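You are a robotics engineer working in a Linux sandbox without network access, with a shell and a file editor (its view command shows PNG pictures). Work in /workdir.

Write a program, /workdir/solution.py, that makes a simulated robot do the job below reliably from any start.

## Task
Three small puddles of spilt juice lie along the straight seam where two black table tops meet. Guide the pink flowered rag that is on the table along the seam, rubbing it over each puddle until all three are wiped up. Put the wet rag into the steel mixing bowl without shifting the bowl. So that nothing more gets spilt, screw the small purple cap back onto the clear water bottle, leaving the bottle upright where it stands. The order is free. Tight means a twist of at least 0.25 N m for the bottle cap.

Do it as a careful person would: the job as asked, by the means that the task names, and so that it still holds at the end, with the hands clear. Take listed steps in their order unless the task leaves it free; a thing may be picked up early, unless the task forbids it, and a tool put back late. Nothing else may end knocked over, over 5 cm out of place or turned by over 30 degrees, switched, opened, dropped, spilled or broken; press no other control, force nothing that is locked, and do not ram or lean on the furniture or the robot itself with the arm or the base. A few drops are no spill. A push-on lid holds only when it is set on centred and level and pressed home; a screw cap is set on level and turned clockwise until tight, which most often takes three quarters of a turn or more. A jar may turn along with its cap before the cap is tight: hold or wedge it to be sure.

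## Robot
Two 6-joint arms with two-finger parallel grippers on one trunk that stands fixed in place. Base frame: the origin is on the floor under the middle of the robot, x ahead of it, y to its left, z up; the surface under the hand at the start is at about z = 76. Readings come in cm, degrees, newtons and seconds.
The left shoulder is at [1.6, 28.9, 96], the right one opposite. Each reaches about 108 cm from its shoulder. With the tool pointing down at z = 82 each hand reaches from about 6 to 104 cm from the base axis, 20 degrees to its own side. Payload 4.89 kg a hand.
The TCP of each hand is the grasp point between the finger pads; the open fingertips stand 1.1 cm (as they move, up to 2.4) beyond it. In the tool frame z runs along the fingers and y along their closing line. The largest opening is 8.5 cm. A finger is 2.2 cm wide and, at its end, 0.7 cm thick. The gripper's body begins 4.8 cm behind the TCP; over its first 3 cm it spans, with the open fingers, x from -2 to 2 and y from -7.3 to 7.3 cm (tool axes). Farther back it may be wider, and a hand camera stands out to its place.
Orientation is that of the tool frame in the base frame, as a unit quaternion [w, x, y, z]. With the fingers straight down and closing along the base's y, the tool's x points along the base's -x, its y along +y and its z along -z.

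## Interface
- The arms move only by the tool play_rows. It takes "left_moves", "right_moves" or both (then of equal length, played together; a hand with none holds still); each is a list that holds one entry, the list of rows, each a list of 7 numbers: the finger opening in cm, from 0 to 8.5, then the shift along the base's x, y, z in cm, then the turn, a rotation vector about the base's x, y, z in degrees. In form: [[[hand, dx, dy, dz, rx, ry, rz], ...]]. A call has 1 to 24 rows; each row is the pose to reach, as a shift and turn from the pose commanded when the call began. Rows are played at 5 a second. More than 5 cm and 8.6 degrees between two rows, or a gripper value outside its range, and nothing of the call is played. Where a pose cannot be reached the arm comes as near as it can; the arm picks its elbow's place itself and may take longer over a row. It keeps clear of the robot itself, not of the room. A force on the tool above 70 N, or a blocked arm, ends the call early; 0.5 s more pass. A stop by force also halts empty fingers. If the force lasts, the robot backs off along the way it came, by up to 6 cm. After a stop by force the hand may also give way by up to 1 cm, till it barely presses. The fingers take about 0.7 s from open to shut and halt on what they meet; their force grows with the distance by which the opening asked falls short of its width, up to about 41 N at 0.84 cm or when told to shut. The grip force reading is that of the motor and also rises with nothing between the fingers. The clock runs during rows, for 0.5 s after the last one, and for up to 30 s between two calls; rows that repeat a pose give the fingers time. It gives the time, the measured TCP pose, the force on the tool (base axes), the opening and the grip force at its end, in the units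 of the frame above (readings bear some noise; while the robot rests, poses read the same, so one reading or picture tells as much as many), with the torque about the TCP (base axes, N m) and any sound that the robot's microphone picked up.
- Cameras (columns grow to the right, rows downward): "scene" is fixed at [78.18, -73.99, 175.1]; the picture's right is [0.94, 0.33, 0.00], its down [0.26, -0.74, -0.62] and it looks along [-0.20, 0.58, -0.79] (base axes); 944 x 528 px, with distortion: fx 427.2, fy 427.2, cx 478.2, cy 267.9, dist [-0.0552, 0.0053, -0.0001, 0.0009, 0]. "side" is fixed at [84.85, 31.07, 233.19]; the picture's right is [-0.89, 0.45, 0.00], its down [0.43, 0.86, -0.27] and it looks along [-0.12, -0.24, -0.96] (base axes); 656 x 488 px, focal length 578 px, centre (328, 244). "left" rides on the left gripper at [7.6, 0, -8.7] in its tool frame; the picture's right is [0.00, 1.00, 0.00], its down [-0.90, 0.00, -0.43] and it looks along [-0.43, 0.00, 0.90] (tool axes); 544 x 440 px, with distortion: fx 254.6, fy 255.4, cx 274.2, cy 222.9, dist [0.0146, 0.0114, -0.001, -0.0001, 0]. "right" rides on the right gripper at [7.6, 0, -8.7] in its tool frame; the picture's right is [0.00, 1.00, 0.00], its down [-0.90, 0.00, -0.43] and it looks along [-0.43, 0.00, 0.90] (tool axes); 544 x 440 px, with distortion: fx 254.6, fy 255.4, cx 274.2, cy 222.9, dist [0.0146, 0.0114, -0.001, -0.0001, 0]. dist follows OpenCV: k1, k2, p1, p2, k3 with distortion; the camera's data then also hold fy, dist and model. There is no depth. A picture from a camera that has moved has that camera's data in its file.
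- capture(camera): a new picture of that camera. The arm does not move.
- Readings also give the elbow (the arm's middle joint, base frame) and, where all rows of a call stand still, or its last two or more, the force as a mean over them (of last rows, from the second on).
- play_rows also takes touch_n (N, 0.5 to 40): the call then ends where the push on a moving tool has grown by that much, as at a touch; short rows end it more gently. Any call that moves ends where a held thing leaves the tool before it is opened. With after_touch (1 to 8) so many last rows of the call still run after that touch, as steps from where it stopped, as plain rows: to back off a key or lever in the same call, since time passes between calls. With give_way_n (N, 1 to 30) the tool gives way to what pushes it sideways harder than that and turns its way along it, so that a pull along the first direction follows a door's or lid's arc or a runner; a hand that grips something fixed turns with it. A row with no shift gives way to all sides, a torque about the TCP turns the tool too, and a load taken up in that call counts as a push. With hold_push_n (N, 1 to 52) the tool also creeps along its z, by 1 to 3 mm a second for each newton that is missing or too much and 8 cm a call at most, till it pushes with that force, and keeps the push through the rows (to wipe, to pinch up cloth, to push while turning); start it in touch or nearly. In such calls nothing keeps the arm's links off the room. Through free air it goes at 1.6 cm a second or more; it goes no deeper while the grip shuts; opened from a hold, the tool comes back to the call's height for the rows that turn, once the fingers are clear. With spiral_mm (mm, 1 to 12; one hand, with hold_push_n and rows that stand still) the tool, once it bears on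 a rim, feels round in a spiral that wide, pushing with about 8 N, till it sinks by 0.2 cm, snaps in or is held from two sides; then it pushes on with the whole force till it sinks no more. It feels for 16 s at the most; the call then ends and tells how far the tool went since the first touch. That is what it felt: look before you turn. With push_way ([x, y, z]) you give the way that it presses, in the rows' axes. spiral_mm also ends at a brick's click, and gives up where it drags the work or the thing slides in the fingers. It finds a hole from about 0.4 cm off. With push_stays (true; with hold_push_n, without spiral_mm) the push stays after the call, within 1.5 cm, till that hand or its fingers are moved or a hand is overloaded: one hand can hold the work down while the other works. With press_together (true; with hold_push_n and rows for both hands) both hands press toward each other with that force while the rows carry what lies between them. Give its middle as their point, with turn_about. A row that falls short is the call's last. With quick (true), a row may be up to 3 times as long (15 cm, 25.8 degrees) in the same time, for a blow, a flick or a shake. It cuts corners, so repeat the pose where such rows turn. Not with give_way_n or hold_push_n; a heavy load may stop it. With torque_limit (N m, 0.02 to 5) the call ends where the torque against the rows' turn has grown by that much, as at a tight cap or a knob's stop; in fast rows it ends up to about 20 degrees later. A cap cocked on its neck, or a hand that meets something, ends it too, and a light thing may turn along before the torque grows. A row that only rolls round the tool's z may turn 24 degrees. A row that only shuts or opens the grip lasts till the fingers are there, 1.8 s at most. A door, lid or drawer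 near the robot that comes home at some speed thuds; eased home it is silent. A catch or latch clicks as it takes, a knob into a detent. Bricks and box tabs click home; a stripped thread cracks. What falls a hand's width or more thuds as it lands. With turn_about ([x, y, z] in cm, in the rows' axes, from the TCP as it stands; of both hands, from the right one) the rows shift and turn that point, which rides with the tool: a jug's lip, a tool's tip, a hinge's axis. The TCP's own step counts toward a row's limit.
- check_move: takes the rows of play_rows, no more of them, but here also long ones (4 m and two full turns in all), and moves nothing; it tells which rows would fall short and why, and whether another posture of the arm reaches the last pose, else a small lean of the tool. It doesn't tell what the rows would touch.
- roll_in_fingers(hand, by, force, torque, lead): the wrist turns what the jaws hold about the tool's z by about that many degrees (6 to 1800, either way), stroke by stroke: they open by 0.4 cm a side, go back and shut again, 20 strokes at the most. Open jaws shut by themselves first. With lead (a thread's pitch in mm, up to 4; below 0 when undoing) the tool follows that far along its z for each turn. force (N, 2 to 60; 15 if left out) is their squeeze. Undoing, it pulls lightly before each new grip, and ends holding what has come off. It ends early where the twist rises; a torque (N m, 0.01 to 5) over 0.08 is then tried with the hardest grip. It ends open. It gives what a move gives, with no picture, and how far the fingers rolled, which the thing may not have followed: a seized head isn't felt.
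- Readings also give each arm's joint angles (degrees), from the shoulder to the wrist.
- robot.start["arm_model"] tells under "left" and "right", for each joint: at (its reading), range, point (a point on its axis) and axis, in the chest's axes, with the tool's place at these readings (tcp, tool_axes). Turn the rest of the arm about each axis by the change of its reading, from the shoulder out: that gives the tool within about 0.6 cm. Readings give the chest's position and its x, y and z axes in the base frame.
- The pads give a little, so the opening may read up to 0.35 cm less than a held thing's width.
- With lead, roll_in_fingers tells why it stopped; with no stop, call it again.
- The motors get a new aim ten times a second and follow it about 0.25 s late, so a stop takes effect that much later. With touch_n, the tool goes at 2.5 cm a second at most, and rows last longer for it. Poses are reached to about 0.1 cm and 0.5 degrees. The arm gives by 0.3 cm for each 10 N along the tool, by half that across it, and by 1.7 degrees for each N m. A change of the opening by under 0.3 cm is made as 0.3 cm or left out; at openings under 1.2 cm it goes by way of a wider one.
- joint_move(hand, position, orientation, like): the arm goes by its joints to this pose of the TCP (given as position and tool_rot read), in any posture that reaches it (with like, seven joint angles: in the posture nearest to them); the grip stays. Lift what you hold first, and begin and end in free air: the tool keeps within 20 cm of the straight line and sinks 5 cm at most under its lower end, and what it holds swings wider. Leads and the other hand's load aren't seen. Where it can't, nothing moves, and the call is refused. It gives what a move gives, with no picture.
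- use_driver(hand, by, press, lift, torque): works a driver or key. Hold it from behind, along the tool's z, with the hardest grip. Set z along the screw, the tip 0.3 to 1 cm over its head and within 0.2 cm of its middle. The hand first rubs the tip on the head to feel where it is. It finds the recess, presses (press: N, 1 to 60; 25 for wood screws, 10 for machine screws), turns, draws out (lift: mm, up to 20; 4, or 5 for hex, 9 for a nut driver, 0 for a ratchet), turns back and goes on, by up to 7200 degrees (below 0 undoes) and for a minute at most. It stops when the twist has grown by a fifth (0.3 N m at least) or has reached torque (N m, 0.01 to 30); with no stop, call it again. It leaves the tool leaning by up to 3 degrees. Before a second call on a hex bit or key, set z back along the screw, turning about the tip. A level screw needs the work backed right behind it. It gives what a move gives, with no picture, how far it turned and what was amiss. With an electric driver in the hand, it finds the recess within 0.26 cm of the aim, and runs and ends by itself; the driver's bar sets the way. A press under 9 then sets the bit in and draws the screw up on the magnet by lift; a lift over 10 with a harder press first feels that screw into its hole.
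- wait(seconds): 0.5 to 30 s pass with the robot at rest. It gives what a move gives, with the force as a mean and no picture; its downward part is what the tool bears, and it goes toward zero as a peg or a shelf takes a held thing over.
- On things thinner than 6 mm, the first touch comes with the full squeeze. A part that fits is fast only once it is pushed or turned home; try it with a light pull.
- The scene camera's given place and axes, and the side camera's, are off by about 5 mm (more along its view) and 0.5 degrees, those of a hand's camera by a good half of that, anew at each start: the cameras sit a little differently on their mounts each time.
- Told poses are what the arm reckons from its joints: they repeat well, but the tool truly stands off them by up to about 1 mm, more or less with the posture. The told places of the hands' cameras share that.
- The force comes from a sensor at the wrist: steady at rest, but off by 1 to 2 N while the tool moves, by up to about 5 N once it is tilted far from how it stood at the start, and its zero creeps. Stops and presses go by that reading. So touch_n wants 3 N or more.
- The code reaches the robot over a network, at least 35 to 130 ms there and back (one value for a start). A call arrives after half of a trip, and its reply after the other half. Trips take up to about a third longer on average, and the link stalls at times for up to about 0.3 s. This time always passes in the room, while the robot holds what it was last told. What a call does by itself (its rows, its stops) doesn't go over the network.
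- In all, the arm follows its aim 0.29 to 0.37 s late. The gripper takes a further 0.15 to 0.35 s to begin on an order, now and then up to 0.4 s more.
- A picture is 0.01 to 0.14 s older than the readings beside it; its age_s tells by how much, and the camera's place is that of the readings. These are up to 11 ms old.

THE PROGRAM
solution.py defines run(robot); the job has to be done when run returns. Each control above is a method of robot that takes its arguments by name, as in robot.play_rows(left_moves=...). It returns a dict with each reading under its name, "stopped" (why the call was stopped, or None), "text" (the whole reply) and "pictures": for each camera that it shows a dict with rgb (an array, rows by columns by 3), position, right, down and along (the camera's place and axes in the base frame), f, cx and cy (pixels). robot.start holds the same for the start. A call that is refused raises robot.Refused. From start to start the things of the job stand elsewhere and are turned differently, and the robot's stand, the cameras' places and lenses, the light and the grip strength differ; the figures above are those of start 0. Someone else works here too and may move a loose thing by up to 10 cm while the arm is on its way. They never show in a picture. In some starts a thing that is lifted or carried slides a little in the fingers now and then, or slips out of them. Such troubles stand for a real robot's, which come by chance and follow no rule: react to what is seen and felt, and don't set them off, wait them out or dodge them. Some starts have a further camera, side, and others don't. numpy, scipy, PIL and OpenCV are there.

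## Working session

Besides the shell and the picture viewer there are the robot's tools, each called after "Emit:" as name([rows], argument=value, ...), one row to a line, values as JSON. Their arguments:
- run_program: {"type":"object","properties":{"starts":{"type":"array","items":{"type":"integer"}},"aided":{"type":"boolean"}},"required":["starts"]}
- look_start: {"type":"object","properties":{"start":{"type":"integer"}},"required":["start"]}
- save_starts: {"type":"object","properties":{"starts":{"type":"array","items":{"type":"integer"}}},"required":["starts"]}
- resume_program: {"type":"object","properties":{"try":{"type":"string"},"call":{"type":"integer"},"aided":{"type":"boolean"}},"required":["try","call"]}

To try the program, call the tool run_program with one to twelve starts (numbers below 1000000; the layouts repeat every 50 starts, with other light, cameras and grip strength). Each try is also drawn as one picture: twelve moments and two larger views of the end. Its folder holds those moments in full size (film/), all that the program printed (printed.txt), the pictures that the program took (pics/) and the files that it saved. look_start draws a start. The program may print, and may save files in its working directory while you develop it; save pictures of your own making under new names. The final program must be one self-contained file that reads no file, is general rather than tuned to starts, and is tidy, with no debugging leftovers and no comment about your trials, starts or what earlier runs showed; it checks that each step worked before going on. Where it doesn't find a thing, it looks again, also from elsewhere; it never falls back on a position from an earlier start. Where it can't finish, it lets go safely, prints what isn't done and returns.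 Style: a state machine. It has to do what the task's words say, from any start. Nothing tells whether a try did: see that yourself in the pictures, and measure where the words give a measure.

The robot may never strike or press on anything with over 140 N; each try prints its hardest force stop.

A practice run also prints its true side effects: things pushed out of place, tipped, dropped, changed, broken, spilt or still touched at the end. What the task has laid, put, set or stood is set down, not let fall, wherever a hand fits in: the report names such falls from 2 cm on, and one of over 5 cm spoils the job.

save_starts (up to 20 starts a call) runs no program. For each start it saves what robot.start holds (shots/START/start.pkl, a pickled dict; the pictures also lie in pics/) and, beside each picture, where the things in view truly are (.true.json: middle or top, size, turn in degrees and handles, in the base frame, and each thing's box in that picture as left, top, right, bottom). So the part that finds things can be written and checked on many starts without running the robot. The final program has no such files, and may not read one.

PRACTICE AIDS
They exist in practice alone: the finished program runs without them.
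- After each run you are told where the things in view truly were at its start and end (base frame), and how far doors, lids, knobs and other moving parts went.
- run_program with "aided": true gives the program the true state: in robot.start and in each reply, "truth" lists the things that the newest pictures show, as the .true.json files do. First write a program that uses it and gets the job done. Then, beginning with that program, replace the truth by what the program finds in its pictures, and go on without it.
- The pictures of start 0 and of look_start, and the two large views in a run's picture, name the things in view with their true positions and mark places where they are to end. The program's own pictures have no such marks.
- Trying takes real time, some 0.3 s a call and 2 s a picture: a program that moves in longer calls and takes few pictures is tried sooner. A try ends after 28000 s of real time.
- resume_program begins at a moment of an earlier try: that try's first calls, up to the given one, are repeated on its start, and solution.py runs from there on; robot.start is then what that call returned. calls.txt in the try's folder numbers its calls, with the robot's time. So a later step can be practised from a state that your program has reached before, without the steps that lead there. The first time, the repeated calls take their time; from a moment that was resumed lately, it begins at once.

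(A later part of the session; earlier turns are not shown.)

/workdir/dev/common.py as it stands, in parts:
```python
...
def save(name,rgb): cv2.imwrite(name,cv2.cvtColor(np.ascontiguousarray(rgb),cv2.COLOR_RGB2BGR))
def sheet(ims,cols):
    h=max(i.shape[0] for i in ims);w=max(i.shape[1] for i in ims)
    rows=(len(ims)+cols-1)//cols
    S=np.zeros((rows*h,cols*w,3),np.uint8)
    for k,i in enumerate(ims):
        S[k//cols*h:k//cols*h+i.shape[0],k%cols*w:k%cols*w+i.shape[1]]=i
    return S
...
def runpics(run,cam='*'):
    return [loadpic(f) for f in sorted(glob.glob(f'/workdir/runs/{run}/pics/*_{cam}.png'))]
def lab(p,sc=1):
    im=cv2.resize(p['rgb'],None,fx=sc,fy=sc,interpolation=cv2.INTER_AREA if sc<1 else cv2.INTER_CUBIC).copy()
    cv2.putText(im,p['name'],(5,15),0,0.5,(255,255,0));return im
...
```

View /workdir/runs/014_start0/film.png

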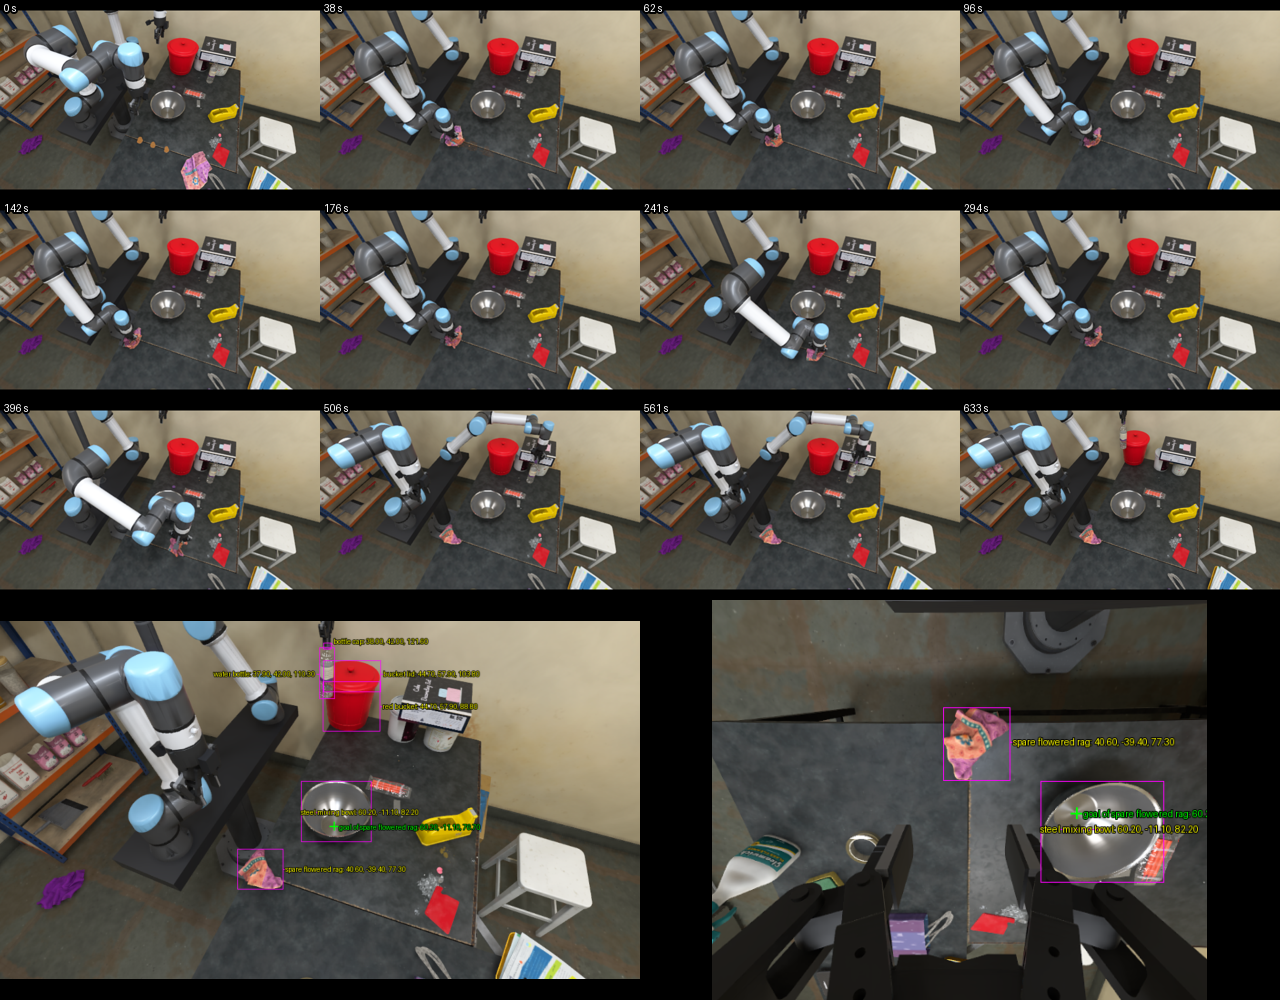

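```bash
cd /workdir; awk '/===== find_bottle/{f=1} f' runs/014_start0/log.txt | cut -c1-250 | sed 's/(.spare flower[^)]*)//; s/(.steel mixing[^)]*)//' | tail -110
```

```text
[206] capture left   ('water bottle', [87.2, 36.1, 87.8], 38.0, 0) ('bottle cap', [87.8, 36.5, 102.1], 115.0, 0)
fit 115.0 [87.553 36.648] [262.894 282.29   64.039] [263.663 272.136  60.811]
[207] 482.2 l 6x[0.0, -0.04, 0.02, -0.01, 0.35, -0.06, 45.09]  -> [87.8, 36.55, 102.95] yaw 159.9 lean [-0.2, -0.1] F [-0.2, 0.0, -0.2] T [-0.01, -0.03, -0.02] w 3.01 g 41.3 
[208] capture left   ('water bottle', [87.2, 36.1, 87.8], 38.0, 0) ('bottle cap', [87.9, 36.5, 102.0], 160.0, 1)
fit 160.0 [87.105 36.739] [263.049 283.175  64.14 ] [263.663 272.136  60.811]
bottle [87.196 36.083 -0.344 -0.584] [ 0.011  0.04  -0.005 -0.043  0.027 -0.006 -0.033  0.01 ] [0.042 0.    2.38 ] 76.06
===== seat_cap
[209] 483.8 l 4x[0.0, -0.63, -0.44, -0.66, 0.01, -0.26, -29.85]  -> [87.21, 36.1, 102.3] yaw 130.5 lean [0.3, 0.0] F [-0.1, 0.1, -0.3] T [-0.01, 0.0, -0.02] w 3.01 g 40.8 
[210] 484.7 l 1x[0.0, -0.04, 0.01, -0.01, 0.0, 0.0, 0.0]  -> [87.2, 36.07, 102.3] yaw 130.3 lean [0.3, 0.0] F [-0.2, -0.3, -0.5] T [0.04, -0.03, -0.03] w 3.01 g 41.1 
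[211] 485.7 l 1x[0.0, -0.03, 0.04, -0.01, 0.0, 0.0, 0.0]  -> [87.05, 36.15, 102.3] yaw 130.3 lean [0.3, 0.0] F [-0.3, -0.1, -0.9] T [0.0, -0.03, -0.04] w 3.01 g 41.3 
[212] 486.6 l 1x[0.0, 0.12, -0.04, -0.01, 0.0, 0.0, 0.0]  -> [87.2, 36.08, 102.25] yaw 130.3 lean [0.3, 0.0] F [-0.4, 0.6, -1.1] T [-0.11, -0.07, -0.04] w 3.01 g 41.1 
[213] 487.4 l 1x[0.0, -0.03, 0.03, 0.04, 0.0, 0.0, 0.0]  -> [87.21, 36.11, 102.25] yaw 130.3 lean [0.3, 0.0] F [-0.9, 0.6, -1.4] T [-0.1, -0.13, -0.03] w 3.01 g 40.8 
[214] 488.3 l 1x[0.0, -0.04, 0.0, 0.04, 0.0, 0.0, 0.0]  -> [87.19, 36.09, 102.37] yaw 130.3 lean [0.3, 0.0] F [-0.3, 0.6, -1.3] T [-0.11, -0.03, -0.03] w 3.01 g 40.8 
[215] 492.2 l 16x[0.0, 0.0, 0.0, -1.5, 0.0, 0.0, 0.0] {'touch_n': 3} -> [87.15, 36.14, 100.86] yaw 130.3 lean [0.3, 0.0] F [-0.2, 0.5, -0.6] T [-0.06, 0.0, 0.01] w 3.01 g 40.9 
peck [ 0. -0.] [-0.008  0.026 -1.08 ]
===== start_thread
[216] 494.5 l 8x[0.0, 0.0, 0.0, 0.0, 0.0, 0.0, 0.0] {'hold_push_n': 12} -> [87.13, 36.16, 100.12] yaw 130.3 lean [0.4, -0.0] F [-0.3, 0.5, 12.7] T [-0.12, 0.1, -0.01] w 3.01 g 41.1 
[217] 498.9 l 16x[0.0, 0.0, 0.0, 0.0, 0.0, 0.0, -80.0] {'hold_push_n': 12, 'torque_limit': 0.15} -> [87.19, 36.18, 100.0] yaw 50.2 lean [0.2, -0.3] F [-0.2, 0.4, 11.8] T [-0.04, 0.14, 0.0] w 3.01 g 40.7 
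[218] 500.8 l 6x[0.0, 0.0, 0.0, 0.0, 0.0, 0.0, 0.0] {'hold_push_n': 1.5} -> [87.16, 36.18, 100.01] yaw 50.2 lean [0.1, -0.3] F [-0.5, 0.7, 1.4] T [-0.1, -0.03, -0.02] w 3.01 g 40.6 
[219] 502.7 l 4x[3.8, 0.0, 0.0, 0.0, 0.0, 0.0, 0.0]  -> [87.17, 36.19, 99.95] yaw 50.2 lean [0.1, -0.3] F [-1.0, 0.5, -0.1] T [-0.1, -0.14, -0.02] w 3.81 g 0.0 
[220] 503.6 l 1x[3.8, 0.02, -0.08, 1.82, 0.0, 0.0, 0.0]  -> [87.19, 36.09, 101.71] yaw 50.2 lean [0.1, -0.3] F [-0.5, 0.2, -1.1] T [-0.04, -0.07, -0.02] w 3.81 g 0.0 
===== run_down
[221] 505.5 l 4x[1.5, 0.0, 0.0, 0.0, 0.0, 0.0, 0.0]  -> [87.2, 36.07, 101.8] yaw 50.2 lean [0.1, -0.3] F [-0.2, -0.3, -0.8] T [0.05, 0.0, -0.02] w 3.04 g 40.6 
[222] 509.0 l 14x[1.5, -0.01, 0.04, -0.13, 0.07, 0.4, 109.84]  -> [87.19, 36.12, 101.83] yaw 160.1 lean [0.0, 0.2] F [0.1, 0.9, 4.5] T [-0.05, -0.08, -0.06] w 3.04 g 40.6 
[223] 509.9 l 1x[1.5, -0.0, -0.01, -0.16, 0.0, 0.0, 0.0]  -> [87.19, 36.12, 101.82] yaw 160.1 lean [0.1, 0.1] F [0.0, 1.0, 6.1] T [-0.08, -0.06, -0.03] w 3.04 g 40.5 
[224] 510.9 l 1x[1.5, -0.0, -0.01, -0.15, 0.0, 0.0, 0.0]  -> [87.19, 36.12, 101.82] yaw 160.1 lean [0.2, 0.2] F [-0.3, 0.8, 9.6] T [-0.05, -0.04, -0.03] w 3.04 g 40.9 
[225] 511.8 l 1x[1.5, -0.0, -0.01, -0.15, 0.0, 0.0, 0.0]  -> [87.19, 36.11, 101.82] yaw 160.1 lean [0.2, 0.2] F [-0.6, 1.0, 11.1] T [-0.07, -0.06, -0.03] w 3.04 g 40.6 
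[226] 512.7 l 1x[1.5, -0.0, -0.0, -0.15, 0.0, 0.0, 0.0]  -> [87.2, 36.11, 101.82] yaw 160.2 lean [0.2, 0.3] F [-0.7, 0.8, 14.7] T [-0.03, -0.04, -0.06] w 3.04 g 40.3 
[227] 513.6 l 1x[1.5, -0.01, -0.0, -0.15, 0.0, 0.0, 0.0]  -> [87.2, 36.11, 101.82] yaw 160.3 lean [0.2, 0.2] F [-0.6, 1.1, 16.6] T [-0.07, -0.04, -0.05] w 3.04 g 40.5 
[228] 514.5 l 1x[1.5, -0.01, -0.0, -0.15, 0.0, 0.0, 0.0]  -> [87.18, 36.1, 101.82] yaw 160.4 lean [0.3, 0.2] F [0.0, 0.8, 20.0] T [-0.01, 0.04, -0.03] w 3.04 g 41.2 
[229] 515.4 l 1x[1.5, 0.01, 0.01, -0.15, 0.0, 0.0, 0.0]  -> [87.19, 36.1, 101.81] yaw 160.4 lean [0.3, 0.2] F [-0.6, 0.4, 22.0] T [0.05, 0.0, -0.02] w 3.04 g 40.9 
[230] 516.6 l 11x[1.5, 0.0, 0.0, -1.5, 0.0, 0.0, 0.0] {'touch_n': 3} -> [87.19, 36.1, 101.82] yaw 160.7 lean [0.3, 0.3] F [-0.6, 0.5, 3.3] T [-0.08, 0.02, -0.03] w 3.04 g 40.3 STOP stopped in row 3 (left hand): the force on the tool changed by as muc
[231] 518.9 l 8x[1.5, 0.0, 0.0, 0.0, 0.0, 0.0, 0.0] {'hold_push_n': 20} -> [87.2, 36.09, 101.81] yaw 160.4 lean [0.3, 0.3] F [-0.7, 0.5, 19.9] T [0.01, 0.02, 0.0] w 3.04 g 40.8 
[232] 520.2 l 3x[1.5, -0.02, 0.01, 0.0, -0.3, 0.28, 0.0] {'hold_push_n': 20, 'turn_about': [0, 0, -2.3]} -> [87.17, 36.12, 101.8] yaw 160.3 lean [0.2, -0.2] F [0.2, 0.9, 20.0] T [0.12, -0.11, 0.02] w 3.04 g 40.9 
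[233] 522.4 l 7x[1.5, 0.0, 0.0, 0.0, 0.0, 0.0, -35.0] {'hold_push_n': 20, 'torque_limit': 0.1} -> [87.14, 36.11, 101.77] yaw 125.4 lean [0.3, -0.2] F [-0.1, -0.3, 19.8] T [0.0, -0.04, 0.0] w 3.04 g 40.7 
[234] 524.5 l 7x[1.5, 0.0, 0.0, 0.0, 0.0, 0.0, -35.0] {'hold_push_n': 20, 'torque_limit': 0.1} -> [87.19, 36.04, 101.72] yaw 90.4 lean [0.2, 0.2] F [-0.6, -0.7, 19.2] T [-0.07, 0.03, 0.03] w 3.04 g 40.5 
[235] 526.6 l 7x[1.5, 0.0, 0.0, 0.0, 0.0, 0.0, -35.0] {'hold_push_n': 20, 'torque_limit': 0.1} -> [87.14, 36.04, 101.68] yaw 55.5 lean [0.1, 0.2] F [-0.8, 0.2, 19.8] T [-0.31, -0.05, 0.0] w 3.04 g 40.6 
[236] 528.7 l 7x[1.5, 0.0, 0.0, 0.0, 0.0, 0.0, -35.0] {'hold_push_n': 20, 'torque_limit': 0.1} -> [87.08, 36.05, 101.65] yaw 20.5 lean [0.5, 0.1] F [-1.2, -0.4, 20.3] T [-0.2, 0.11, 0.0] w 3.04 g 40.8 
run down 219.7938587703348 0.02
[237] 530.6 l 6x[1.5, 0.0, 0.0, 0.0, 0.3, -0.28, -0.0] {'hold_push_n': 3, 'turn_about': [0, 0, -2.3]} -> [87.15, 36.08, 101.64] yaw 20.3 lean [0.2, 0.2] F [-1.2, -0.6, 1.9] T [-0.22, -0.07, -0.04] w 3.04 g 41.0 
[238] 531.9 l 3x[1.5, 0.04, 0.03, 0.6, -0.15, 0.21, -0.0]  -> [87.19, 36.13, 102.03] yaw 20.0 lean [0.1, 0.6] F [-0.8, 0.4, -2.0] T [-0.06, -0.09, -0.04] w 3.04 g 40.8 
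[239] 532.8 l 1x[1.5, -0.0, -0.02, 0.21, -0.6, 0.12, 0.25]  -> [87.22, 36.14, 102.34] yaw 20.5 lean [-0.1, -0.1] F [-0.5, -0.5, -1.7] T [0.05, -0.07, -0.01] w 3.04 g 40.7 
===== run_down
[240] 537.1 l 18x[1.5, -0.03, -0.03, -0.3, 0.17, 0.12, 139.49]  -> [87.19, 36.1, 102.01] yaw 159.7 lean [-0.3, -0.2] F [-0.3, 0.4, -1.7] T [-0.08, -0.05, -0.02] w 3.04 g 41.4 
[241] 538.7 l 11x[1.5, 0.0, 0.0, -1.5, 0.0, 0.0, 0.0] {'touch_n': 3} -> [87.16, 36.1, 101.66] yaw 159.6 lean [-0.3, -0.2] F [-0.6, 0.0, -0.7] T [-0.06, -0.08, -0.02] w 3.04 g 40.5 STOP stopped in row 5 (left hand): the force on the tool changed by as
[242] 541.0 l 8x[1.5, 0.0, 0.0, 0.0, 0.0, 0.0, 0.0] {'hold_push_n': 20} -> [87.09, 35.98, 101.65] yaw 159.6 lean [0.1, -0.0] F [-1.8, -0.3, 17.7] T [-0.07, 0.05, -0.01] w 3.04 g 41.2 
[243] 542.3 l 3x[1.5, 0.09, 0.13, 0.0, 0.02, 0.11, 0.0] {'hold_push_n': 20, 'turn_about': [0, 0, -2.3]} -> [87.2, 36.1, 101.66] yaw 159.6 lean [0.1, -0.2] F [-2.0, -1.3, 19.4] T [-0.08, 0.0, 0.01] w 3.04 g 40.8 
[244] 544.4 l 7x[1.5, 0.0, 0.0, 0.0, 0.0, 0.0, -35.0] {'hold_push_n': 20, 'torque_limit': 0.1} -> [87.2, 36.14, 101.63] yaw 125.0 lean [0.2, -0.2] F [-1.7, -0.9, 17.5] T [-0.16, 0.18, 0.01] w 3.04 g 40.9 
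[245] 547.3 l 7x[1.5, 0.0, 0.0, 0.0, 0.0, 0.0, -35.0] {'hold_push_n': 20, 'torque_limit': 0.1} -> [87.31, 36.3, 101.6] yaw 89.8 lean [0.2, 0.3] F [-0.9, -0.1, 0.3] T [-0.02, 0.02, 0.0] w 3.04 g 40.6 STOP stopped in row 7 (left hand): the torque grew 
run down 289.5603156557417 0.02
[246] 549.2 l 6x[1.5, 0.0, 0.0, 0.0, -0.02, -0.11, -0.0] {'hold_push_n': 3, 'turn_about': [0, 0, -2.3]} -> [87.27, 36.31, 101.6] yaw 89.8 lean [0.2, 0.3] F [-1.0, 0.2, 2.1] T [-0.04, 0.01, -0.02] w 3.04 g 41.3 
[247] 550.5 l 3x[1.5, -0.08, -0.2, 0.6, -0.32, 0.16, 0.0]  -> [87.2, 36.11, 102.02] yaw 89.9 lean [0.2, -0.1] F [-0.6, 1.3, -2.3] T [-0.2, -0.08, -0.02] w 3.04 g 41.3 
===== tighten
[248] 552.0 l 4x[0.0, 0.0, 0.0, 0.0, 0.0, 0.0, 0.0]  -> [87.21, 36.11, 102.02] yaw 89.8 lean [0.4, -0.1] F [-0.5, 0.8, -2.3] T [-0.13, -0.07, -0.02] w 3.04 g 41.2 
[249] 553.5 l 4x[0.0, -0.02, -0.0, -0.02, -0.03, 0.42, 30.16]  -> [87.21, 36.11, 102.04] yaw 120.3 lean [-0.0, -0.3] F [-0.4, 1.1, -1.5] T [-0.19, -0.04, -0.02] w 3.04 g 41.0 
[250] 555.2 l 11x[0.0, 0.0, 0.0, -1.5, 0.0, 0.0, 0.0] {'touch_n': 3} -> [87.23, 36.12, 101.63] yaw 120.1 lean [-0.0, -0.3] F [-0.4, 0.5, 0.0] T [-0.1, -0.04, -0.02] w 3.04 g 41.0 STOP stopped in row 5 (left hand): the force on the tool changed by as 
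[251] 557.5 l 8x[0.0, 0.0, 0.0, 0.0, 0.0, 0.0, 0.0] {'hold_push_n': 20} -> [87.16, 36.1, 101.6] yaw 120.1 lean [0.3, -0.2] F [-1.4, -0.4, 18.7] T [-0.13, 0.1, -0.02] w 3.04 g 40.8 
[252] 558.8 l 3x[0.0, 0.02, 0.02, 0.0, 0.17, 0.3, 0.0] {'hold_push_n': 20, 'turn_about': [0, 0, -2.3]} -> [87.19, 36.03, 101.57] yaw 120.2 lean [0.1, 0.1] F [-1.6, -0.7, 18.2] T [-0.14, 0.01, -0.02] w 3.04 g 40.8 
[253] 561.1 l 8x[0.0, 0.0, 0.0, 0.0, 0.0, 0.0, 0.0] {'hold_push_n': 36} -> [87.19, 36.0, 101.56] yaw 120.1 lean [0.5, 0.1] F [-2.4, -1.0, 35.5] T [-0.15, 0.17, -0.02] w 3.04 g 41.1 
[254] 562.4 l 3x[0.0, -0.02, 0.1, 0.0, -0.13, 0.47, 0.0] {'hold_push_n': 36, 'turn_about': [0, 0, -2.3]} -> [87.18, 36.06, 101.57] yaw 120.0 lean [0.3, -0.0] F [-2.6, -2.5, 35.6] T [-0.16, -0.01, -0.04] w 3.04 g 41.2 
[255] 564.7 l 8x[0.0, 0.0, 0.0, 0.0, 0.0, 0.0, 0.0] {'hold_push_n': 50} -> [87.18, 36.05, 101.56] yaw 120.0 lean [0.4, 0.0] F [-2.0, -2.7, 49.5] T [-0.17, 0.09, -0.03] w 3.04 g 41.2 
[256] 566.0 l 3x[0.0, -0.01, 0.06, 0.0, -0.03, 0.41, 0.0] {'hold_push_n': 50, 'turn_about': [0, 0, -2.3]} -> [87.21, 36.15, 101.55] yaw 120.0 lean [0.1, -0.1] F [-1.7, -2.2, 48.8] T [-0.14, -0.03, -0.03] w 3.04 g 41.0 
[257] 567.3 l 3x[0.0, 0.0, 0.0, 0.0, 0.0, 0.0, -5.0] {'hold_push_n': 50} -> [87.22, 36.16, 101.55] yaw 115.6 lean [0.1, -0.1] F [-2.4, -2.8, 49.3] T [-0.1, -0.1, 0.13] w 3.04 g 40.7 
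[258] 568.6 l 3x[0.0, 0.0, 0.0, 0.0, 0.0, 0.0, -5.0] {'hold_push_n': 50} -> [87.22, 36.13, 101.54] yaw 110.5 lean [-0.1, 0.1] F [-2.2, -2.4, 48.5] T [-0.06, 0.02, 0.16] w 3.04 g 41.0 
[259] 570.0 l 3x[0.0, 0.0, 0.0, 0.0, 0.0, 0.0, -5.0] {'hold_push_n': 50} -> [87.18, 36.17, 101.54] yaw 105.5 lean [0.0, 0.3] F [-2.9, -1.9, 48.8] T [-0.2, -0.06, 0.17] w 3.04 g 40.6 
[260] 571.3 l 3x[0.0, 0.0, 0.0, 0.0, 0.0, 0.0, -5.0] {'hold_push_n': 50} -> [87.18, 36.15, 101.53] yaw 100.6 lean [-0.1, 0.4] F [-2.6, -1.5, 49.5] T [-0.08, 0.03, 0.2] w 3.04 g 40.1 
[261] 572.7 l 3x[0.0, 0.0, 0.0, 0.0, 0.0, 0.0, -5.0] {'hold_push_n': 50} -> [87.19, 36.22, 101.53] yaw 95.8 lean [0.1, 0.8] F [-3.3, -0.9, 48.5] T [-0.11, 0.02, 0.22] w 3.04 g 41.2 
[262] 574.0 l 3x[0.0, 0.0, 0.0, 0.0, 0.0, 0.0, -5.0] {'hold_push_n': 50} -> [87.23, 36.32, 101.54] yaw 90.6 lean [0.1, 0.7] F [-2.8, 1.9, 48.9] T [-0.04, 0.09, 0.18] w 3.04 g 40.6 
[263] 575.3 l 3x[0.0, 0.0, 0.0, 0.0, 0.0, 0.0, -5.0] {'hold_push_n': 50} -> [87.27, 36.34, 101.53] yaw 85.6 lean [0.2, 1.1] F [-1.7, 0.9, 48.7] T [0.09, -0.05, 0.23] w 3.04 g 41.0 
twists [0.15 0.18 0.19 0.22 0.24 0.2  0.25]
[264] 577.2 l 6x[0.0, 0.0, 0.0, 0.0, -0.02, -1.18, -0.0] {'hold_push_n': 3, 'turn_about': [0, 0, -2.3]} -> [87.21, 36.22, 101.56] yaw 85.3 lean [0.3, 1.0] F [-0.8, 1.1, 2.8] T [-0.1, -0.25, -0.03] w 3.04 g 40.8 
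[265] 578.5 l 3x[0.0, -0.02, -0.11, 0.6, -1.04, 0.29, 0.0]  -> [87.15, 36.15, 101.99] yaw 85.2 lean [-0.4, -0.4] F [-0.5, 0.5, -1.8] T [-0.05, -0.06, -0.04] w 3.04 g 40.6 
===== tighten
[266] 580.0 l 4x[1.5, 0.0, 0.0, 0.0, 0.0, 0.0, 0.0]  -> [87.14, 36.14, 101.99] yaw 85.4 lean [-0.4, -0.2] F [-0.4, 0.3, -1.4] T [-0.02, -0.04, -0.03] w 3.04 g 40.5 
[267] 581.7 l 5x[1.5, 0.05, -0.03, -0.03, 0.34, -0.33, 34.62]  -> [87.21, 36.14, 101.95] yaw 119.6 lean [0.1, -0.2] F [-0.2, 0.4, -1.1] T [-0.06, -0.02, -0.04] w 3.04 g 41.1 
[268] 583.4 l 11x[1.5, 0.0, 0.0, -1.5, 0.0, 0.0, 0.0] {'touch_n': 3} -> [87.25, 36.14, 101.59] yaw 119.5 lean [0.1, -0.2] F [-0.7, 0.5, 0.3] T [-0.08, -0.09, -0.02] w 3.04 g 40.6 STOP stopped in row 6 (left hand): the force on the tool changed by as 
[269] 585.7 l 8x[1.5, 0.0, 0.0, 0.0, 0.0, 0.0, 0.0] {'hold_push_n': 20} -> [87.23, 36.08, 101.57] yaw 119.5 lean [0.4, -0.1] F [-0.8, -0.8, 19.0] T [-0.11, 0.07, -0.01] w 3.04 g 40.6 
[270] 587.0 l 3x[1.5, -0.06, 0.03, 0.0, 0.07, 0.35, 0.0] {'hold_push_n': 20, 'turn_about': [0, 0, -2.3]} -> [87.23, 36.08, 101.57] yaw 119.5 lean [0.3, 0.1] F [-0.4, -1.0, 18.7] T [-0.19, 0.02, 0.0] w 3.04 g 40.3 
[271] 589.3 l 8x[1.5, 0.0, 0.0, 0.0, 0.0, 0.0, 0.0] {'hold_push_n': 41} -> [87.2, 35.98, 101.55] yaw 119.5 lean [0.7, 0.3] F [-0.4, -1.6, 39.5] T [-0.14, 0.19, -0.01] w 3.04 g 40.6 
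[272] 590.6 l 3x[1.5, -0.04, 0.12, 0.0, -0.26, 0.68, 0.0] {'hold_push_n': 41, 'turn_about': [0, 0, -2.3]} -> [87.21, 36.13, 101.55] yaw 119.5 lean [0.4, -0.2] F [-0.1, -1.8, 39.1] T [-0.12, 0.06, 0.01] w 3.04 g 40.8 
[273] 591.9 l 3x[1.5, 0.0, 0.0, 0.0, 0.0, 0.0, -5.0] {'hold_push_n': 41} -> [87.19, 36.14, 101.56] yaw 115.3 lean [0.3, 0.1] F [-2.3, -2.1, 41.6] T [-0.14, 0.06, 0.15] w 3.04 g 40.3 
[274] 593.2 l 3x[1.5, 0.0, 0.0, 0.0, 0.0, 0.0, -5.0] {'hold_push_n': 41} -> [87.13, 36.18, 101.55] yaw 110.1 lean [0.3, -0.0] F [-1.9, -1.5, 39.3] T [-0.06, 0.16, 0.12] w 3.04 g 40.7 
[275] 594.5 l 3x[1.5, 0.0, 0.0, 0.0, 0.0, 0.0, -5.0] {'hold_push_n': 41} -> [87.15, 36.13, 101.54] yaw 105.1 lean [-0.1, 0.4] F [-2.9, -0.1, 40.2] T [-0.17, 0.02, 0.14] w 3.04 g 40.8 
[276] 595.8 l 3x[1.5, 0.0, 0.0, 0.0, 0.0, 0.0, -5.0] {'hold_push_n': 41} -> [87.12, 36.22, 101.54] yaw 100.2 lean [-0.1, 0.4] F [-2.5, -0.7, 39.7] T [0.11, 0.05, 0.15] w 3.04 g 41.4 
[277] 597.1 l 3x[1.5, 0.0, 0.0, 0.0, 0.0, 0.0, -5.0] {'hold_push_n': 41} -> [87.13, 36.27, 101.55] yaw 95.2 lean [-0.0, 0.6] F [-2.7, 1.9, 38.8] T [0.06, 0.1, 0.15] w 3.04 g 40.8 
[278] 598.4 l 3x[1.5, 0.0, 0.0, 0.0, 0.0, 0.0, -5.0] {'hold_push_n': 41} -> [87.19, 36.37, 101.56] yaw 90.2 lean [0.1, 0.7] F [-3.1, 2.0, 41.5] T [-0.06, 0.0, 0.15] w 3.04 g 41.1 
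[279] 599.9 l 3x[1.5, 0.0, 0.0, 0.0, 0.0, 0.0, -5.0] {'hold_push_n': 41} -> [87.21, 36.34, 101.56] yaw 85.1 lean [0.4, 0.8] F [-2.5, 2.6, 38.8] T [0.02, -0.23, 0.13] w 3.04 g 40.6 
twists [0.19 0.16 0.18 0.19 0.19 0.19 0.17]
[280] 601.8 l 6x[1.5, 0.0, 0.0, 0.0, 0.19, -1.04, -0.0] {'hold_push_n': 3, 'turn_about': [0, 0, -2.3]} -> [87.18, 36.21, 101.58] yaw 84.9 lean [0.3, 0.9] F [-0.4, 1.3, 1.9] T [-0.04, -0.18, -0.01] w 3.04 g 40.6 
[281] 603.1 l 3x[1.5, 0.01, -0.1, 0.6, -0.88, 0.28, 0.0]  -> [87.09, 36.16, 101.99] yaw 84.9 lean [-0.0, -0.2] F [-0.5, 0.2, -1.2] T [-0.05, -0.04, -0.05] w 3.04 g 40.6 
===== tighten
[282] 604.6 l 4x[0.0, 0.0, 0.0, 0.0, 0.0, 0.0, 0.0]  -> [87.1, 36.16, 101.99] yaw 84.9 lean [-0.1, -0.1] F [-0.9, 0.4, -1.4] T [-0.08, -0.11, -0.04] w 3.04 g 40.7 
[283] 606.3 l 5x[0.0, 0.09, -0.05, -0.01, 0.1, -0.06, 35.11]  -> [87.23, 36.06, 102.01] yaw 119.7 lean [0.1, -0.1] F [-0.3, 0.9, -1.1] T [-0.13, -0.05, -0.03] w 3.04 g 40.4 
[284] 607.2 l 1x[0.0, -0.04, 0.05, -0.03, 0.0, 0.0, 0.0]  -> [87.2, 36.16, 101.98] yaw 119.7 lean [0.1, -0.1] F [-0.3, 0.2, -1.2] T [-0.01, -0.04, -0.04] w 3.04 g 41.3 
[285] 609.1 l 11x[0.0, 0.0, 0.0, -1.5, 0.0, 0.0, 0.0] {'touch_n': 3} -> [87.22, 36.16, 101.58] yaw 119.7 lean [0.1, -0.1] F [-0.3, 0.2, -0.8] T [-0.06, -0.02, 0.0] w 3.04 g 41.0 STOP stopped in row 6 (left hand): the force on the tool changed by as m
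[286] 611.4 l 8x[0.0, 0.0, 0.0, 0.0, 0.0, 0.0, 0.0] {'hold_push_n': 20} -> [87.17, 36.12, 101.56] yaw 119.7 lean [0.5, -0.1] F [-1.2, -1.0, 18.5] T [-0.05, 0.04, 0.01] w 3.04 g 40.8 
[287] 612.7 l 3x[0.0, -0.0, -0.01, 0.0, 0.13, 0.45, 0.0] {'hold_push_n': 20, 'turn_about': [0, 0, -2.3]} -> [87.17, 36.12, 101.56] yaw 119.7 lean [0.5, -0.1] F [-1.3, -1.1, 19.1] T [-0.04, 0.09, 0.01] w 3.04 g 41.1 
[288] 615.0 l 8x[0.0, 0.0, 0.0, 0.0, 0.0, 0.0, 0.0] {'hold_push_n': 36} -> [87.18, 36.07, 101.53] yaw 119.7 lean [0.6, -0.1] F [-1.7, -0.8, 34.7] T [-0.13, 0.14, -0.01] w 3.04 g 40.5 
[289] 616.3 l 3x[0.0, -0.02, 0.04, 0.0, 0.09, 0.61, 0.0] {'hold_push_n': 36, 'turn_about': [0, 0, -2.3]} -> [87.21, 36.04, 101.53] yaw 119.6 lean [0.3, 0.2] F [-1.8, -0.9, 33.6] T [-0.22, -0.05, 0.02] w 3.04 g 41.3 
[290] 618.6 l 8x[0.0, 0.0, 0.0, 0.0, 0.0, 0.0, 0.0] {'hold_push_n': 50} -> [87.22, 36.02, 101.53] yaw 119.6 lean [0.4, 0.3] F [-2.6, -0.7, 47.6] T [-0.18, 0.09, 0.01] w 3.04 g 40.5 
[291] 619.9 l 3x[0.0, -0.05, 0.08, 0.0, -0.28, 0.43, 0.0] {'hold_push_n': 50, 'turn_about': [0, 0, -2.3]} -> [87.23, 36.11, 101.5] yaw 119.6 lean [0.3, -0.0] F [-0.9, -1.4, 47.3] T [-0.18, -0.08, -0.01] w 3.04 g 40.5 
[292] 621.2 l 3x[0.0, 0.0, 0.0, 0.0, 0.0, 0.0, -5.0] {'hold_push_n': 50} -> [87.24, 36.12, 101.53] yaw 115.5 lean [-0.1, 0.1] F [-2.3, -1.5, 49.7] T [-0.04, -0.13, 0.25] w 3.04 g 41.2 
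[293] 622.5 l 3x[0.0, 0.0, 0.0, 0.0, 0.0, 0.0, -5.0] {'hold_push_n': 50} -> [87.18, 36.21, 101.52] yaw 110.5 lean [0.0, -0.0] F [-3.0, -0.5, 49.8] T [0.0, 0.01, 0.25] w 3.04 g 40.5 
[294] 623.9 l 3x[0.0, 0.0, 0.0, 0.0, 0.0, 0.0, -5.0] {'hold_push_n': 50} -> [87.17, 36.26, 101.52] yaw 105.6 lean [0.1, 0.1] F [-2.5, -0.1, 47.3] T [-0.02, -0.02, 0.24] w 3.04 g 40.2 
[295] 625.2 l 3x[0.0, 0.0, 0.0, 0.0, 0.0, 0.0, -5.0] {'hold_push_n': 50} -> [87.19, 36.32, 101.51] yaw 100.6 lean [0.1, 0.2] F [-2.4, 0.6, 49.6] T [0.01, 0.01, 0.29] w 3.04 g 40.7 
twists [0.29 0.29 0.28 0.33]
[296] 627.1 l 6x[0.0, 0.0, 0.0, 0.0, 0.06, -1.49, -0.0] {'hold_push_n': 3, 'turn_about': [0, 0, -2.3]} -> [87.15, 36.29, 101.55] yaw 99.8 lean [0.1, 0.5] F [-0.5, 0.0, 2.0] T [0.04, -0.11, -0.04] w 3.04 g 40.9 
[297] 628.4 l 3x[0.0, 0.04, -0.18, 0.6, -0.5, 0.12, 0.0]  -> [87.21, 36.04, 101.97] yaw 99.8 lean [0.2, -0.1] F [-0.8, 0.2, -1.3] T [-0.02, -0.08, -0.04] w 3.04 g 41.3 
[298] 629.7 l 3x[0.0, 0.0, -10.0, 0.3, 0.0, 0.0, 0.0]  -> [87.19, 26.01, 102.27] yaw 99.8 lean [0.2, -0.1] F [-1.2, 0.7, -1.4] T [-0.11, -0.15, -0.01] w 3.04 g 40.8 
[299] 633.0 l 13x[0.0, -49.22, 15.98, 21.73, 0.26, 0.13, -99.82]  -> [37.94, 41.99, 124.02] yaw -0.1 lean [-0.1, 0.0] F [-0.5, -0.1, -1.6] T [-0.25, -0.02, -0.05] w 3.04 g 41.0 
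```

```bash
cd /workdir/dev; ls ../runs/014_start0/pics | head -30; python3 - <<'E'
from common import *
ims=[]
for r in ('014_start0','014_start3','014_start6','014_start16'):
    P=runpics(r,'right')
    ims+=[lab(P[k]) for k in (3,4)]
save('a.png',sheet(ims,4))
E
```

```text
000_left.json
000_left.png
000_right.json
000_right.png
000_scene.json
000_scene.png
000_side.json
000_side.png
002_left.json
002_left.png
005_right.json
005_right.png
008_right.json
008_right.png
019_right.json
019_right.png
020_scene.json
020_scene.png
041_right.json
041_right.png
044_right.json
044_right.png
045_scene.json
045_scene.png
066_right.json
066_right.png
068_right.json
068_right.png
069_scene.json
069_scene.png
```

```bash
cd /workdir; awk '/===== find_bottle/{f=1} f' runs/014_start0/log.txt | cut -c1-330 | sed 's/(.spare flower[^)]*)//; s/(.steel mixing[^)]*)//' | head -68 | cut -c1-215
```

```text
===== find_bottle
[159] capture left   ('water bottle', [87.2, 36.1, 87.8], 38.0, 0)
[160] capture scene   ('water bottle', [87.2, 36.1, 87.8], 38.0, 0)
[161] capture side   ('water bottle', [87.2, 36.1, 87.8], 38.0, 0)
[162] 406.1 l 13x[8.5, 50.02, -16.96, -11.96, -3.71, -2.44, 89.96]  -> [87.96, 25.01, 112.07] yaw 89.9 lean [4.0, -0.8] F [-0.5, 0.0, -0.2] T [-0.01, -0.07, 0.0] w 8.5 g 0.0 
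[163] capture left   ('water bottle', [87.2, 36.1, 87.8], 38.0, 0)
===== find_cap
[164] capture left   ('water bottle', [87.2, 36.1, 87.8], 38.0, 0)
[165] capture right   ('water bottle', [87.2, 36.1, 87.8], 38.0, 0)
[166] capture scene   ('water bottle', [87.2, 36.1, 87.8], 38.0, 0)
[167] capture side   ('water bottle', [87.2, 36.1, 87.8], 38.0, 0)
===== shift_cap
[168] 412.0 l 13x[8.5, -49.99, 16.98, 11.93, 3.82, 2.55, -89.88]  -> [37.98, 41.92, 123.9] yaw -0.0 lean [0.1, 0.1] F [-0.1, -0.1, -0.5] T [0.0, 0.0, -0.02] w 8.5 g 0.1 
[169] 415.9 r 15x[5.2, 19.16, 59.04, -20.99, -0.34, -0.11, -0.23]  -> [57.13, 17.05, 102.95] yaw 0.1 lean [0.1, 0.0] F [0.2, 1.0, -0.4] T [-0.18, 0.03, 0.04] w 5.25 g 0.0 
[170] 417.6 r 5x[5.2, 0.06, -0.04, -18.95, 0.0, 0.11, -0.11]  -> [57.26, 17.01, 84.12] yaw 0.1 lean [0.1, 0.1] F [-0.6, 1.0, 1.2] T [-0.15, -0.09, 0.02] w 5.25 g 0.1 
[171] capture right   ('water bottle', [87.2, 36.1, 87.8], 38.0, 0) ('bottle cap', [57.0, 17.0, 76.7], 90.0, 0)
[172] 418.8 r 1x[5.2, -0.6, -0.12, -3.72, -0.11, 0.11, -0.11]  -> [56.64, 16.88, 80.38] yaw -0.3 lean [-0.1, -0.5] F [-0.4, 0.9, 0.3] T [-0.14, -0.08, 0.01] w 5.25 g 0.1 
[173] 420.2 r 4x[5.2, 0.02, 0.01, -1.58, 0.0, 0.0, 0.0] {'touch_n': 3} -> [56.65, 16.86, 78.74] yaw -0.3 lean [-0.2, -0.5] F [0.0, 0.5, 0.9] T [-0.08, 0.03, 0.05] w 5.25 g 0.1 
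[174] 422.0 r 10x[5.2, 0.01, 0.03, -1.84, 0.0, 0.0, 0.0] {'touch_n': 3} -> [56.67, 16.85, 78.09] yaw -0.3 lean [-0.1, -0.3] F [-0.9, -0.1, 0.9] T [-0.02, -0.14, 0.05] w 5.25 g 0.1 STOP stopped in row 6 (right hand):
[175] 422.9 r 1x[5.2, 0.0, 0.0, 0.42, 0.0, 0.0, 0.0]  -> [56.72, 16.88, 78.5] yaw -0.3 lean [-0.1, -0.5] F [-0.1, 0.5, 0.5] T [-0.09, 0.02, 0.02] w 5.25 g 0.0 
[176] 425.0 r 4x[0.0, 0.0, 0.0, 0.0, 0.0, 0.0, 0.0]  -> [56.73, 16.88, 78.5] yaw -0.3 lean [-0.1, -0.5] F [0.4, 0.6, 0.8] T [-0.09, 0.08, 0.02] w 3.11 g 41.4 
[177] 427.5 r 9x[0.0, 0.0, 0.0, 17.0, 0.0, 0.0, 0.0]  -> [56.69, 16.88, 95.49] yaw -0.3 lean [-0.2, -0.5] F [-0.1, 0.9, 0.2] T [-0.13, 0.01, 0.05] w 3.11 g 40.5 
[178] 431.4 r 16x[0.0, -13.69, -43.88, 0.01, 0.46, -0.23, 0.34]  -> [42.99, -26.99, 95.49] yaw 0.2 lean [0.2, 0.3] F [0.3, 0.8, 0.2] T [-0.15, 0.05, 0.02] w 3.11 g 40.8 
[179] 433.7 r 8x[0.0, 0.01, -0.01, -15.49, 0.0, 0.0, 0.0]  -> [42.98, -26.98, 80.03] yaw 0.2 lean [0.2, 0.3] F [-0.6, 0.4, 1.3] T [-0.07, -0.06, 0.02] w 3.11 g 40.6 
[180] 436.3 r 13x[0.0, 0.02, -0.02, -2.53, 0.0, 0.0, 0.0] {'touch_n': 3} -> [42.98, -27.02, 78.5] yaw 0.2 lean [0.2, 0.3] F [-0.5, 0.5, 1.1] T [-0.07, -0.07, 0.05] w 3.11 g 40.6 STOP stopped in row 10 (right hand): 
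[181] 438.2 r 4x[5.2, 0.0, 0.0, 0.0, 0.0, 0.0, 0.0]  -> [42.97, -27.01, 78.5] yaw 0.2 lean [0.2, 0.3] F [-0.7, 1.0, 1.1] T [-0.15, -0.08, 0.05] w 5.21 g 0.1 
[182] 439.3 r 2x[5.2, 0.0, 0.0, 6.0, 0.0, 0.0, 0.0]  -> [43.05, -27.0, 84.54] yaw 0.2 lean [0.3, 0.3] F [-0.2, 0.8, 0.1] T [-0.15, 0.0, 0.04] w 5.21 g 0.0 
===== take_cap
[183] 441.1 r 5x[5.2, 0.0, 0.0, 18.46, 0.0, 0.0, 0.0]  -> [42.96, -27.01, 103.0] yaw 0.2 lean [0.3, 0.3] F [0.3, -0.1, -0.1] T [-0.01, 0.06, 0.02] w 5.21 g 0.1 
[184] 443.0 r 6x[5.2, -4.95, -15.0, 21.0, -0.34, 0.34, -0.23]  -> [37.98, -42.0, 124.0] yaw -0.2 lean [0.1, -0.2] F [-0.3, 0.3, -0.2] T [-0.07, -0.02, 0.04] w 5.21 g 0.0 
[185] 447.9 l 17x[5.2, 5.01, -68.97, -20.9, -0.11, 0.0, 0.0]  -> [42.99, -26.98, 103.03] yaw 0.0 lean [-0.1, 0.1] F [-0.8, 0.2, -1.3] T [-0.04, -0.11, -0.02] w 5.25 g 0.1 
[186] 450.5 l 5x[5.2, 0.01, -0.02, -19.03, -0.11, -0.11, 0.0]  -> [43.02, -27.0, 83.95] yaw -0.0 lean [0.0, -0.2] F [-1.0, 0.5, -0.2] T [-0.08, -0.13, 0.0] w 5.25 g 0.1 
[187] capture left   ('water bottle', [87.2, 36.1, 87.8], 38.0, 0) ('bottle cap', [43.2, -27.0, 76.7], 91.0, 0)
[188] 451.5 l 1x[5.2, 0.31, -0.5, -3.55, 0.23, 0.0, 0.0]  -> [43.3, -27.55, 80.43] yaw -0.0 lean [-0.1, -0.1] F [-0.9, 0.3, -0.2] T [-0.05, -0.11, -0.02] w 5.25 g 0.0 
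[189] 453.0 l 4x[5.2, 0.03, 0.05, -1.63, 0.0, 0.0, 0.0] {'touch_n': 3} -> [43.4, -27.41, 78.78] yaw -0.0 lean [-0.1, -0.2] F [-0.8, 0.7, 0.0] T [-0.13, -0.1, 0.02] w 5.25 g 0.0 
[190] 454.8 l 10x[5.2, -0.07, -0.09, -1.88, 0.0, 0.0, 0.0] {'touch_n': 3} -> [43.29, -27.53, 78.06] yaw -0.0 lean [0.0, -0.1] F [-0.4, 0.3, -0.3] T [-0.03, -0.06, 0.0] w 5.25 g 0.1 STOP stopped in row 6 (left hand):
[191] 455.7 l 1x[5.2, 0.0, 0.0, 0.42, 0.0, 0.0, 0.0]  -> [43.29, -27.54, 78.46] yaw -0.0 lean [0.0, -0.2] F [-0.3, 0.7, -0.9] T [-0.12, -0.04, -0.03] w 5.25 g 0.0 
[192] 457.8 l 4x[0.0, 0.0, 0.0, 0.0, 0.0, 0.0, 0.0]  -> [43.29, -27.54, 78.45] yaw -0.0 lean [-0.1, -0.2] F [-0.4, 0.6, -0.6] T [-0.12, -0.04, -0.03] w 3.11 g 40.5 
[193] 459.7 l 4x[4.2, 0.0, 0.0, 0.0, 0.0, 0.0, 0.0]  -> [43.29, -27.54, 78.45] yaw -0.0 lean [-0.1, -0.2] F [-0.7, 1.0, -1.1] T [-0.17, -0.08, -0.03] w 4.2 g 0.0 
[194] 462.8 l 12x[4.2, -0.0, -0.01, 0.0, 0.27, 0.09, 90.0]  -> [43.28, -27.5, 78.42] yaw 90.2 lean [-0.5, 0.2] F [-0.6, 0.4, -0.4] T [-0.06, -0.07, -0.01] w 4.2 g 0.0 
[195] 464.7 l 4x[0.0, 0.0, 0.0, 0.0, 0.0, 0.0, 0.0]  -> [43.28, -27.51, 78.44] yaw 90.0 lean [-0.5, 0.2] F [-0.8, 0.7, -0.6] T [-0.1, -0.08, 0.0] w 3.04 g 40.8 
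[196] capture left   ('water bottle', [87.2, 36.1, 87.8], 38.0, 0) ('bottle cap', [43.3, -27.5, 76.7], 91.0, 0)
[197] 466.1 l 3x[0.0, 0.0, 0.0, 4.0, 0.0, 0.0, 0.0]  -> [43.3, -27.51, 82.53] yaw 90.0 lean [-0.5, 0.2] F [-0.3, -0.3, -1.0] T [0.02, -0.03, -0.03] w 3.04 g 41.0 
===== aim_cap
[198] 468.1 l 6x[0.0, 0.0, 0.0, 20.47, 0.0, 0.0, 0.0]  -> [43.3, -27.49, 102.94] yaw 90.0 lean [-0.5, 0.2] F [-0.2, -0.4, -1.1] T [0.06, -0.01, -0.04] w 3.04 g 40.8 
[199] 473.3 l 22x[0.0, 44.2, 59.99, 0.0, -0.16, -0.49, -0.0]  -> [87.45, 32.51, 102.88] yaw 90.0 lean [0.2, 0.2] F [-0.4, 0.8, -0.7] T [-0.15, -0.04, -0.03] w 3.01 g 40.8 
[200] capture left   ('water bottle', [87.2, 36.1, 87.8], 38.0, 0) ('bottle cap', [87.4, 32.5, 101.8], 90.0, 1)
[201] 475.9 l 9x[0.0, 0.32, 4.02, 0.06, -0.04, 0.24, -70.0]  -> [87.83, 36.56, 102.98] yaw 20.0 lean [0.0, -0.1] F [-0.8, 0.4, -1.1] T [-0.06, -0.11, -0.01] w 3.01 g 40.9 
[202] capture left   ('water bottle', [87.2, 36.1, 87.8], 38.0, 0) ('bottle cap', [87.7, 36.5, 102.1], 20.0, 0)
fit 20.0 [87.708 35.613] [264.695 281.387  61.425] [263.663 272.136  60.811]
[203] 477.9 l 6x[0.0, -0.06, -0.03, -0.04, 0.1, 0.06, 44.96]  -> [87.68, 36.48, 102.92] yaw 65.0 lean [0.1, -0.1] F [-0.4, 0.5, -0.3] T [-0.09, -0.05, -0.01] w 3.01 g 40.7 
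[204] capture left   ('water bottle', [87.2, 36.1, 87.8], 38.0, 0) ('bottle cap', [87.7, 36.4, 102.0], 65.0, 0)
fit 65.0 [87.875 36.192] [263.135 282.535  63.679] [263.663 272.136  60.811]
[205] 480.2 l 7x[0.0, 0.09, 0.05, 0.02, 0.06, 0.1, 50.0]  -> [87.81, 36.51, 102.95] yaw 114.9 lean [-0.2, -0.3] F [-0.5, -0.4, -1.1] T [0.05, -0.08, -0.02] w 3.01 g 41.1 
[206] capture left   ('water bottle', [87.2, 36.1, 87.8], 38.0, 0) ('bottle cap', [87.8, 36.5, 102.1], 115.0, 0)
fit 115.0 [87.553 36.648] [262.894 282.29   64.039] [263.663 272.136  60.811]
[207] 482.2 l 6x[0.0, -0.04, 0.02, -0.01, 0.35, -0.06, 45.09]  -> [87.8, 36.55, 102.95] yaw 159.9 lean [-0.2, -0.1] F [-0.2, 0.0, -0.2] T [-0.01, -0.03, -0.02] w 3.01 g 41.3 
[208] capture left   ('water bottle', [87.2, 36.1, 87.8], 38.0, 0) ('bottle cap', [87.9, 36.5, 102.0], 160.0, 1)
fit 160.0 [87.105 36.739] [263.049 283.175  64.14 ] [263.663 272.136  60.811]
bottle [87.196 36.083 -0.344 -0.584] [ 0.011  0.04  -0.005 -0.043  0.027 -0.006 -0.033  0.01 ] [0.042 0.    2.38 ] 76.06
===== seat_cap
[209] 483.8 l 4x[0.0, -0.63, -0.44, -0.66, 0.01, -0.26, -29.85]  -> [87.21, 36.1, 102.3] yaw 130.5 lean [0.3, 0.0] F [-0.1, 0.1, -0.3] T [-0.01, 0.0, -0.02] w 3.01 g 40.8 
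[210] 484.7 l 1x[0.0, -0.04, 0.01, -0.01, 0.0, 0.0, 0.0]  -> [87.2, 36.07, 102.3] yaw 130.3 lean [0.3, 0.0] F [-0.2, -0.3, -0.5] T [0.04, -0.03, -0.03] w 3.01 g 41.1 
[211] 485.7 l 1x[0.0, -0.03, 0.04, -0.01, 0.0, 0.0, 0.0]  -> [87.05, 36.15, 102.3] yaw 130.3 lean [0.3, 0.0] F [-0.3, -0.1, -0.9] T [0.0, -0.03, -0.04] w 3.01 g 41.3 
[212] 486.6 l 1x[0.0, 0.12, -0.04, -0.01, 0.0, 0.0, 0.0]  -> [87.2, 36.08, 102.25] yaw 130.3 lean [0.3, 0.0] F [-0.4, 0.6, -1.1] T [-0.11, -0.07, -0.04] w 3.01 g 41.1 
[213] 487.4 l 1x[0.0, -0.03, 0.03, 0.04, 0.0, 0.0, 0.0]  -> [87.21, 36.11, 102.25] yaw 130.3 lean [0.3, 0.0] F [-0.9, 0.6, -1.4] T [-0.1, -0.13, -0.03] w 3.01 g 40.8 
[214] 488.3 l 1x[0.0, -0.04, 0.0, 0.04, 0.0, 0.0, 0.0]  -> [87.19, 36.09, 102.37] yaw 130.3 lean [0.3, 0.0] F [-0.3, 0.6, -1.3] T [-0.11, -0.03, -0.03] w 3.01 g 40.8 
[215] 492.2 l 16x[0.0, 0.0, 0.0, -1.5, 0.0, 0.0, 0.0] {'touch_n': 3} -> [87.15, 36.14, 100.86] yaw 130.3 lean [0.3, 0.0] F [-0.2, 0.5, -0.6] T [-0.06, 0.0, 0.01] w 3.01 g 40.9 
```

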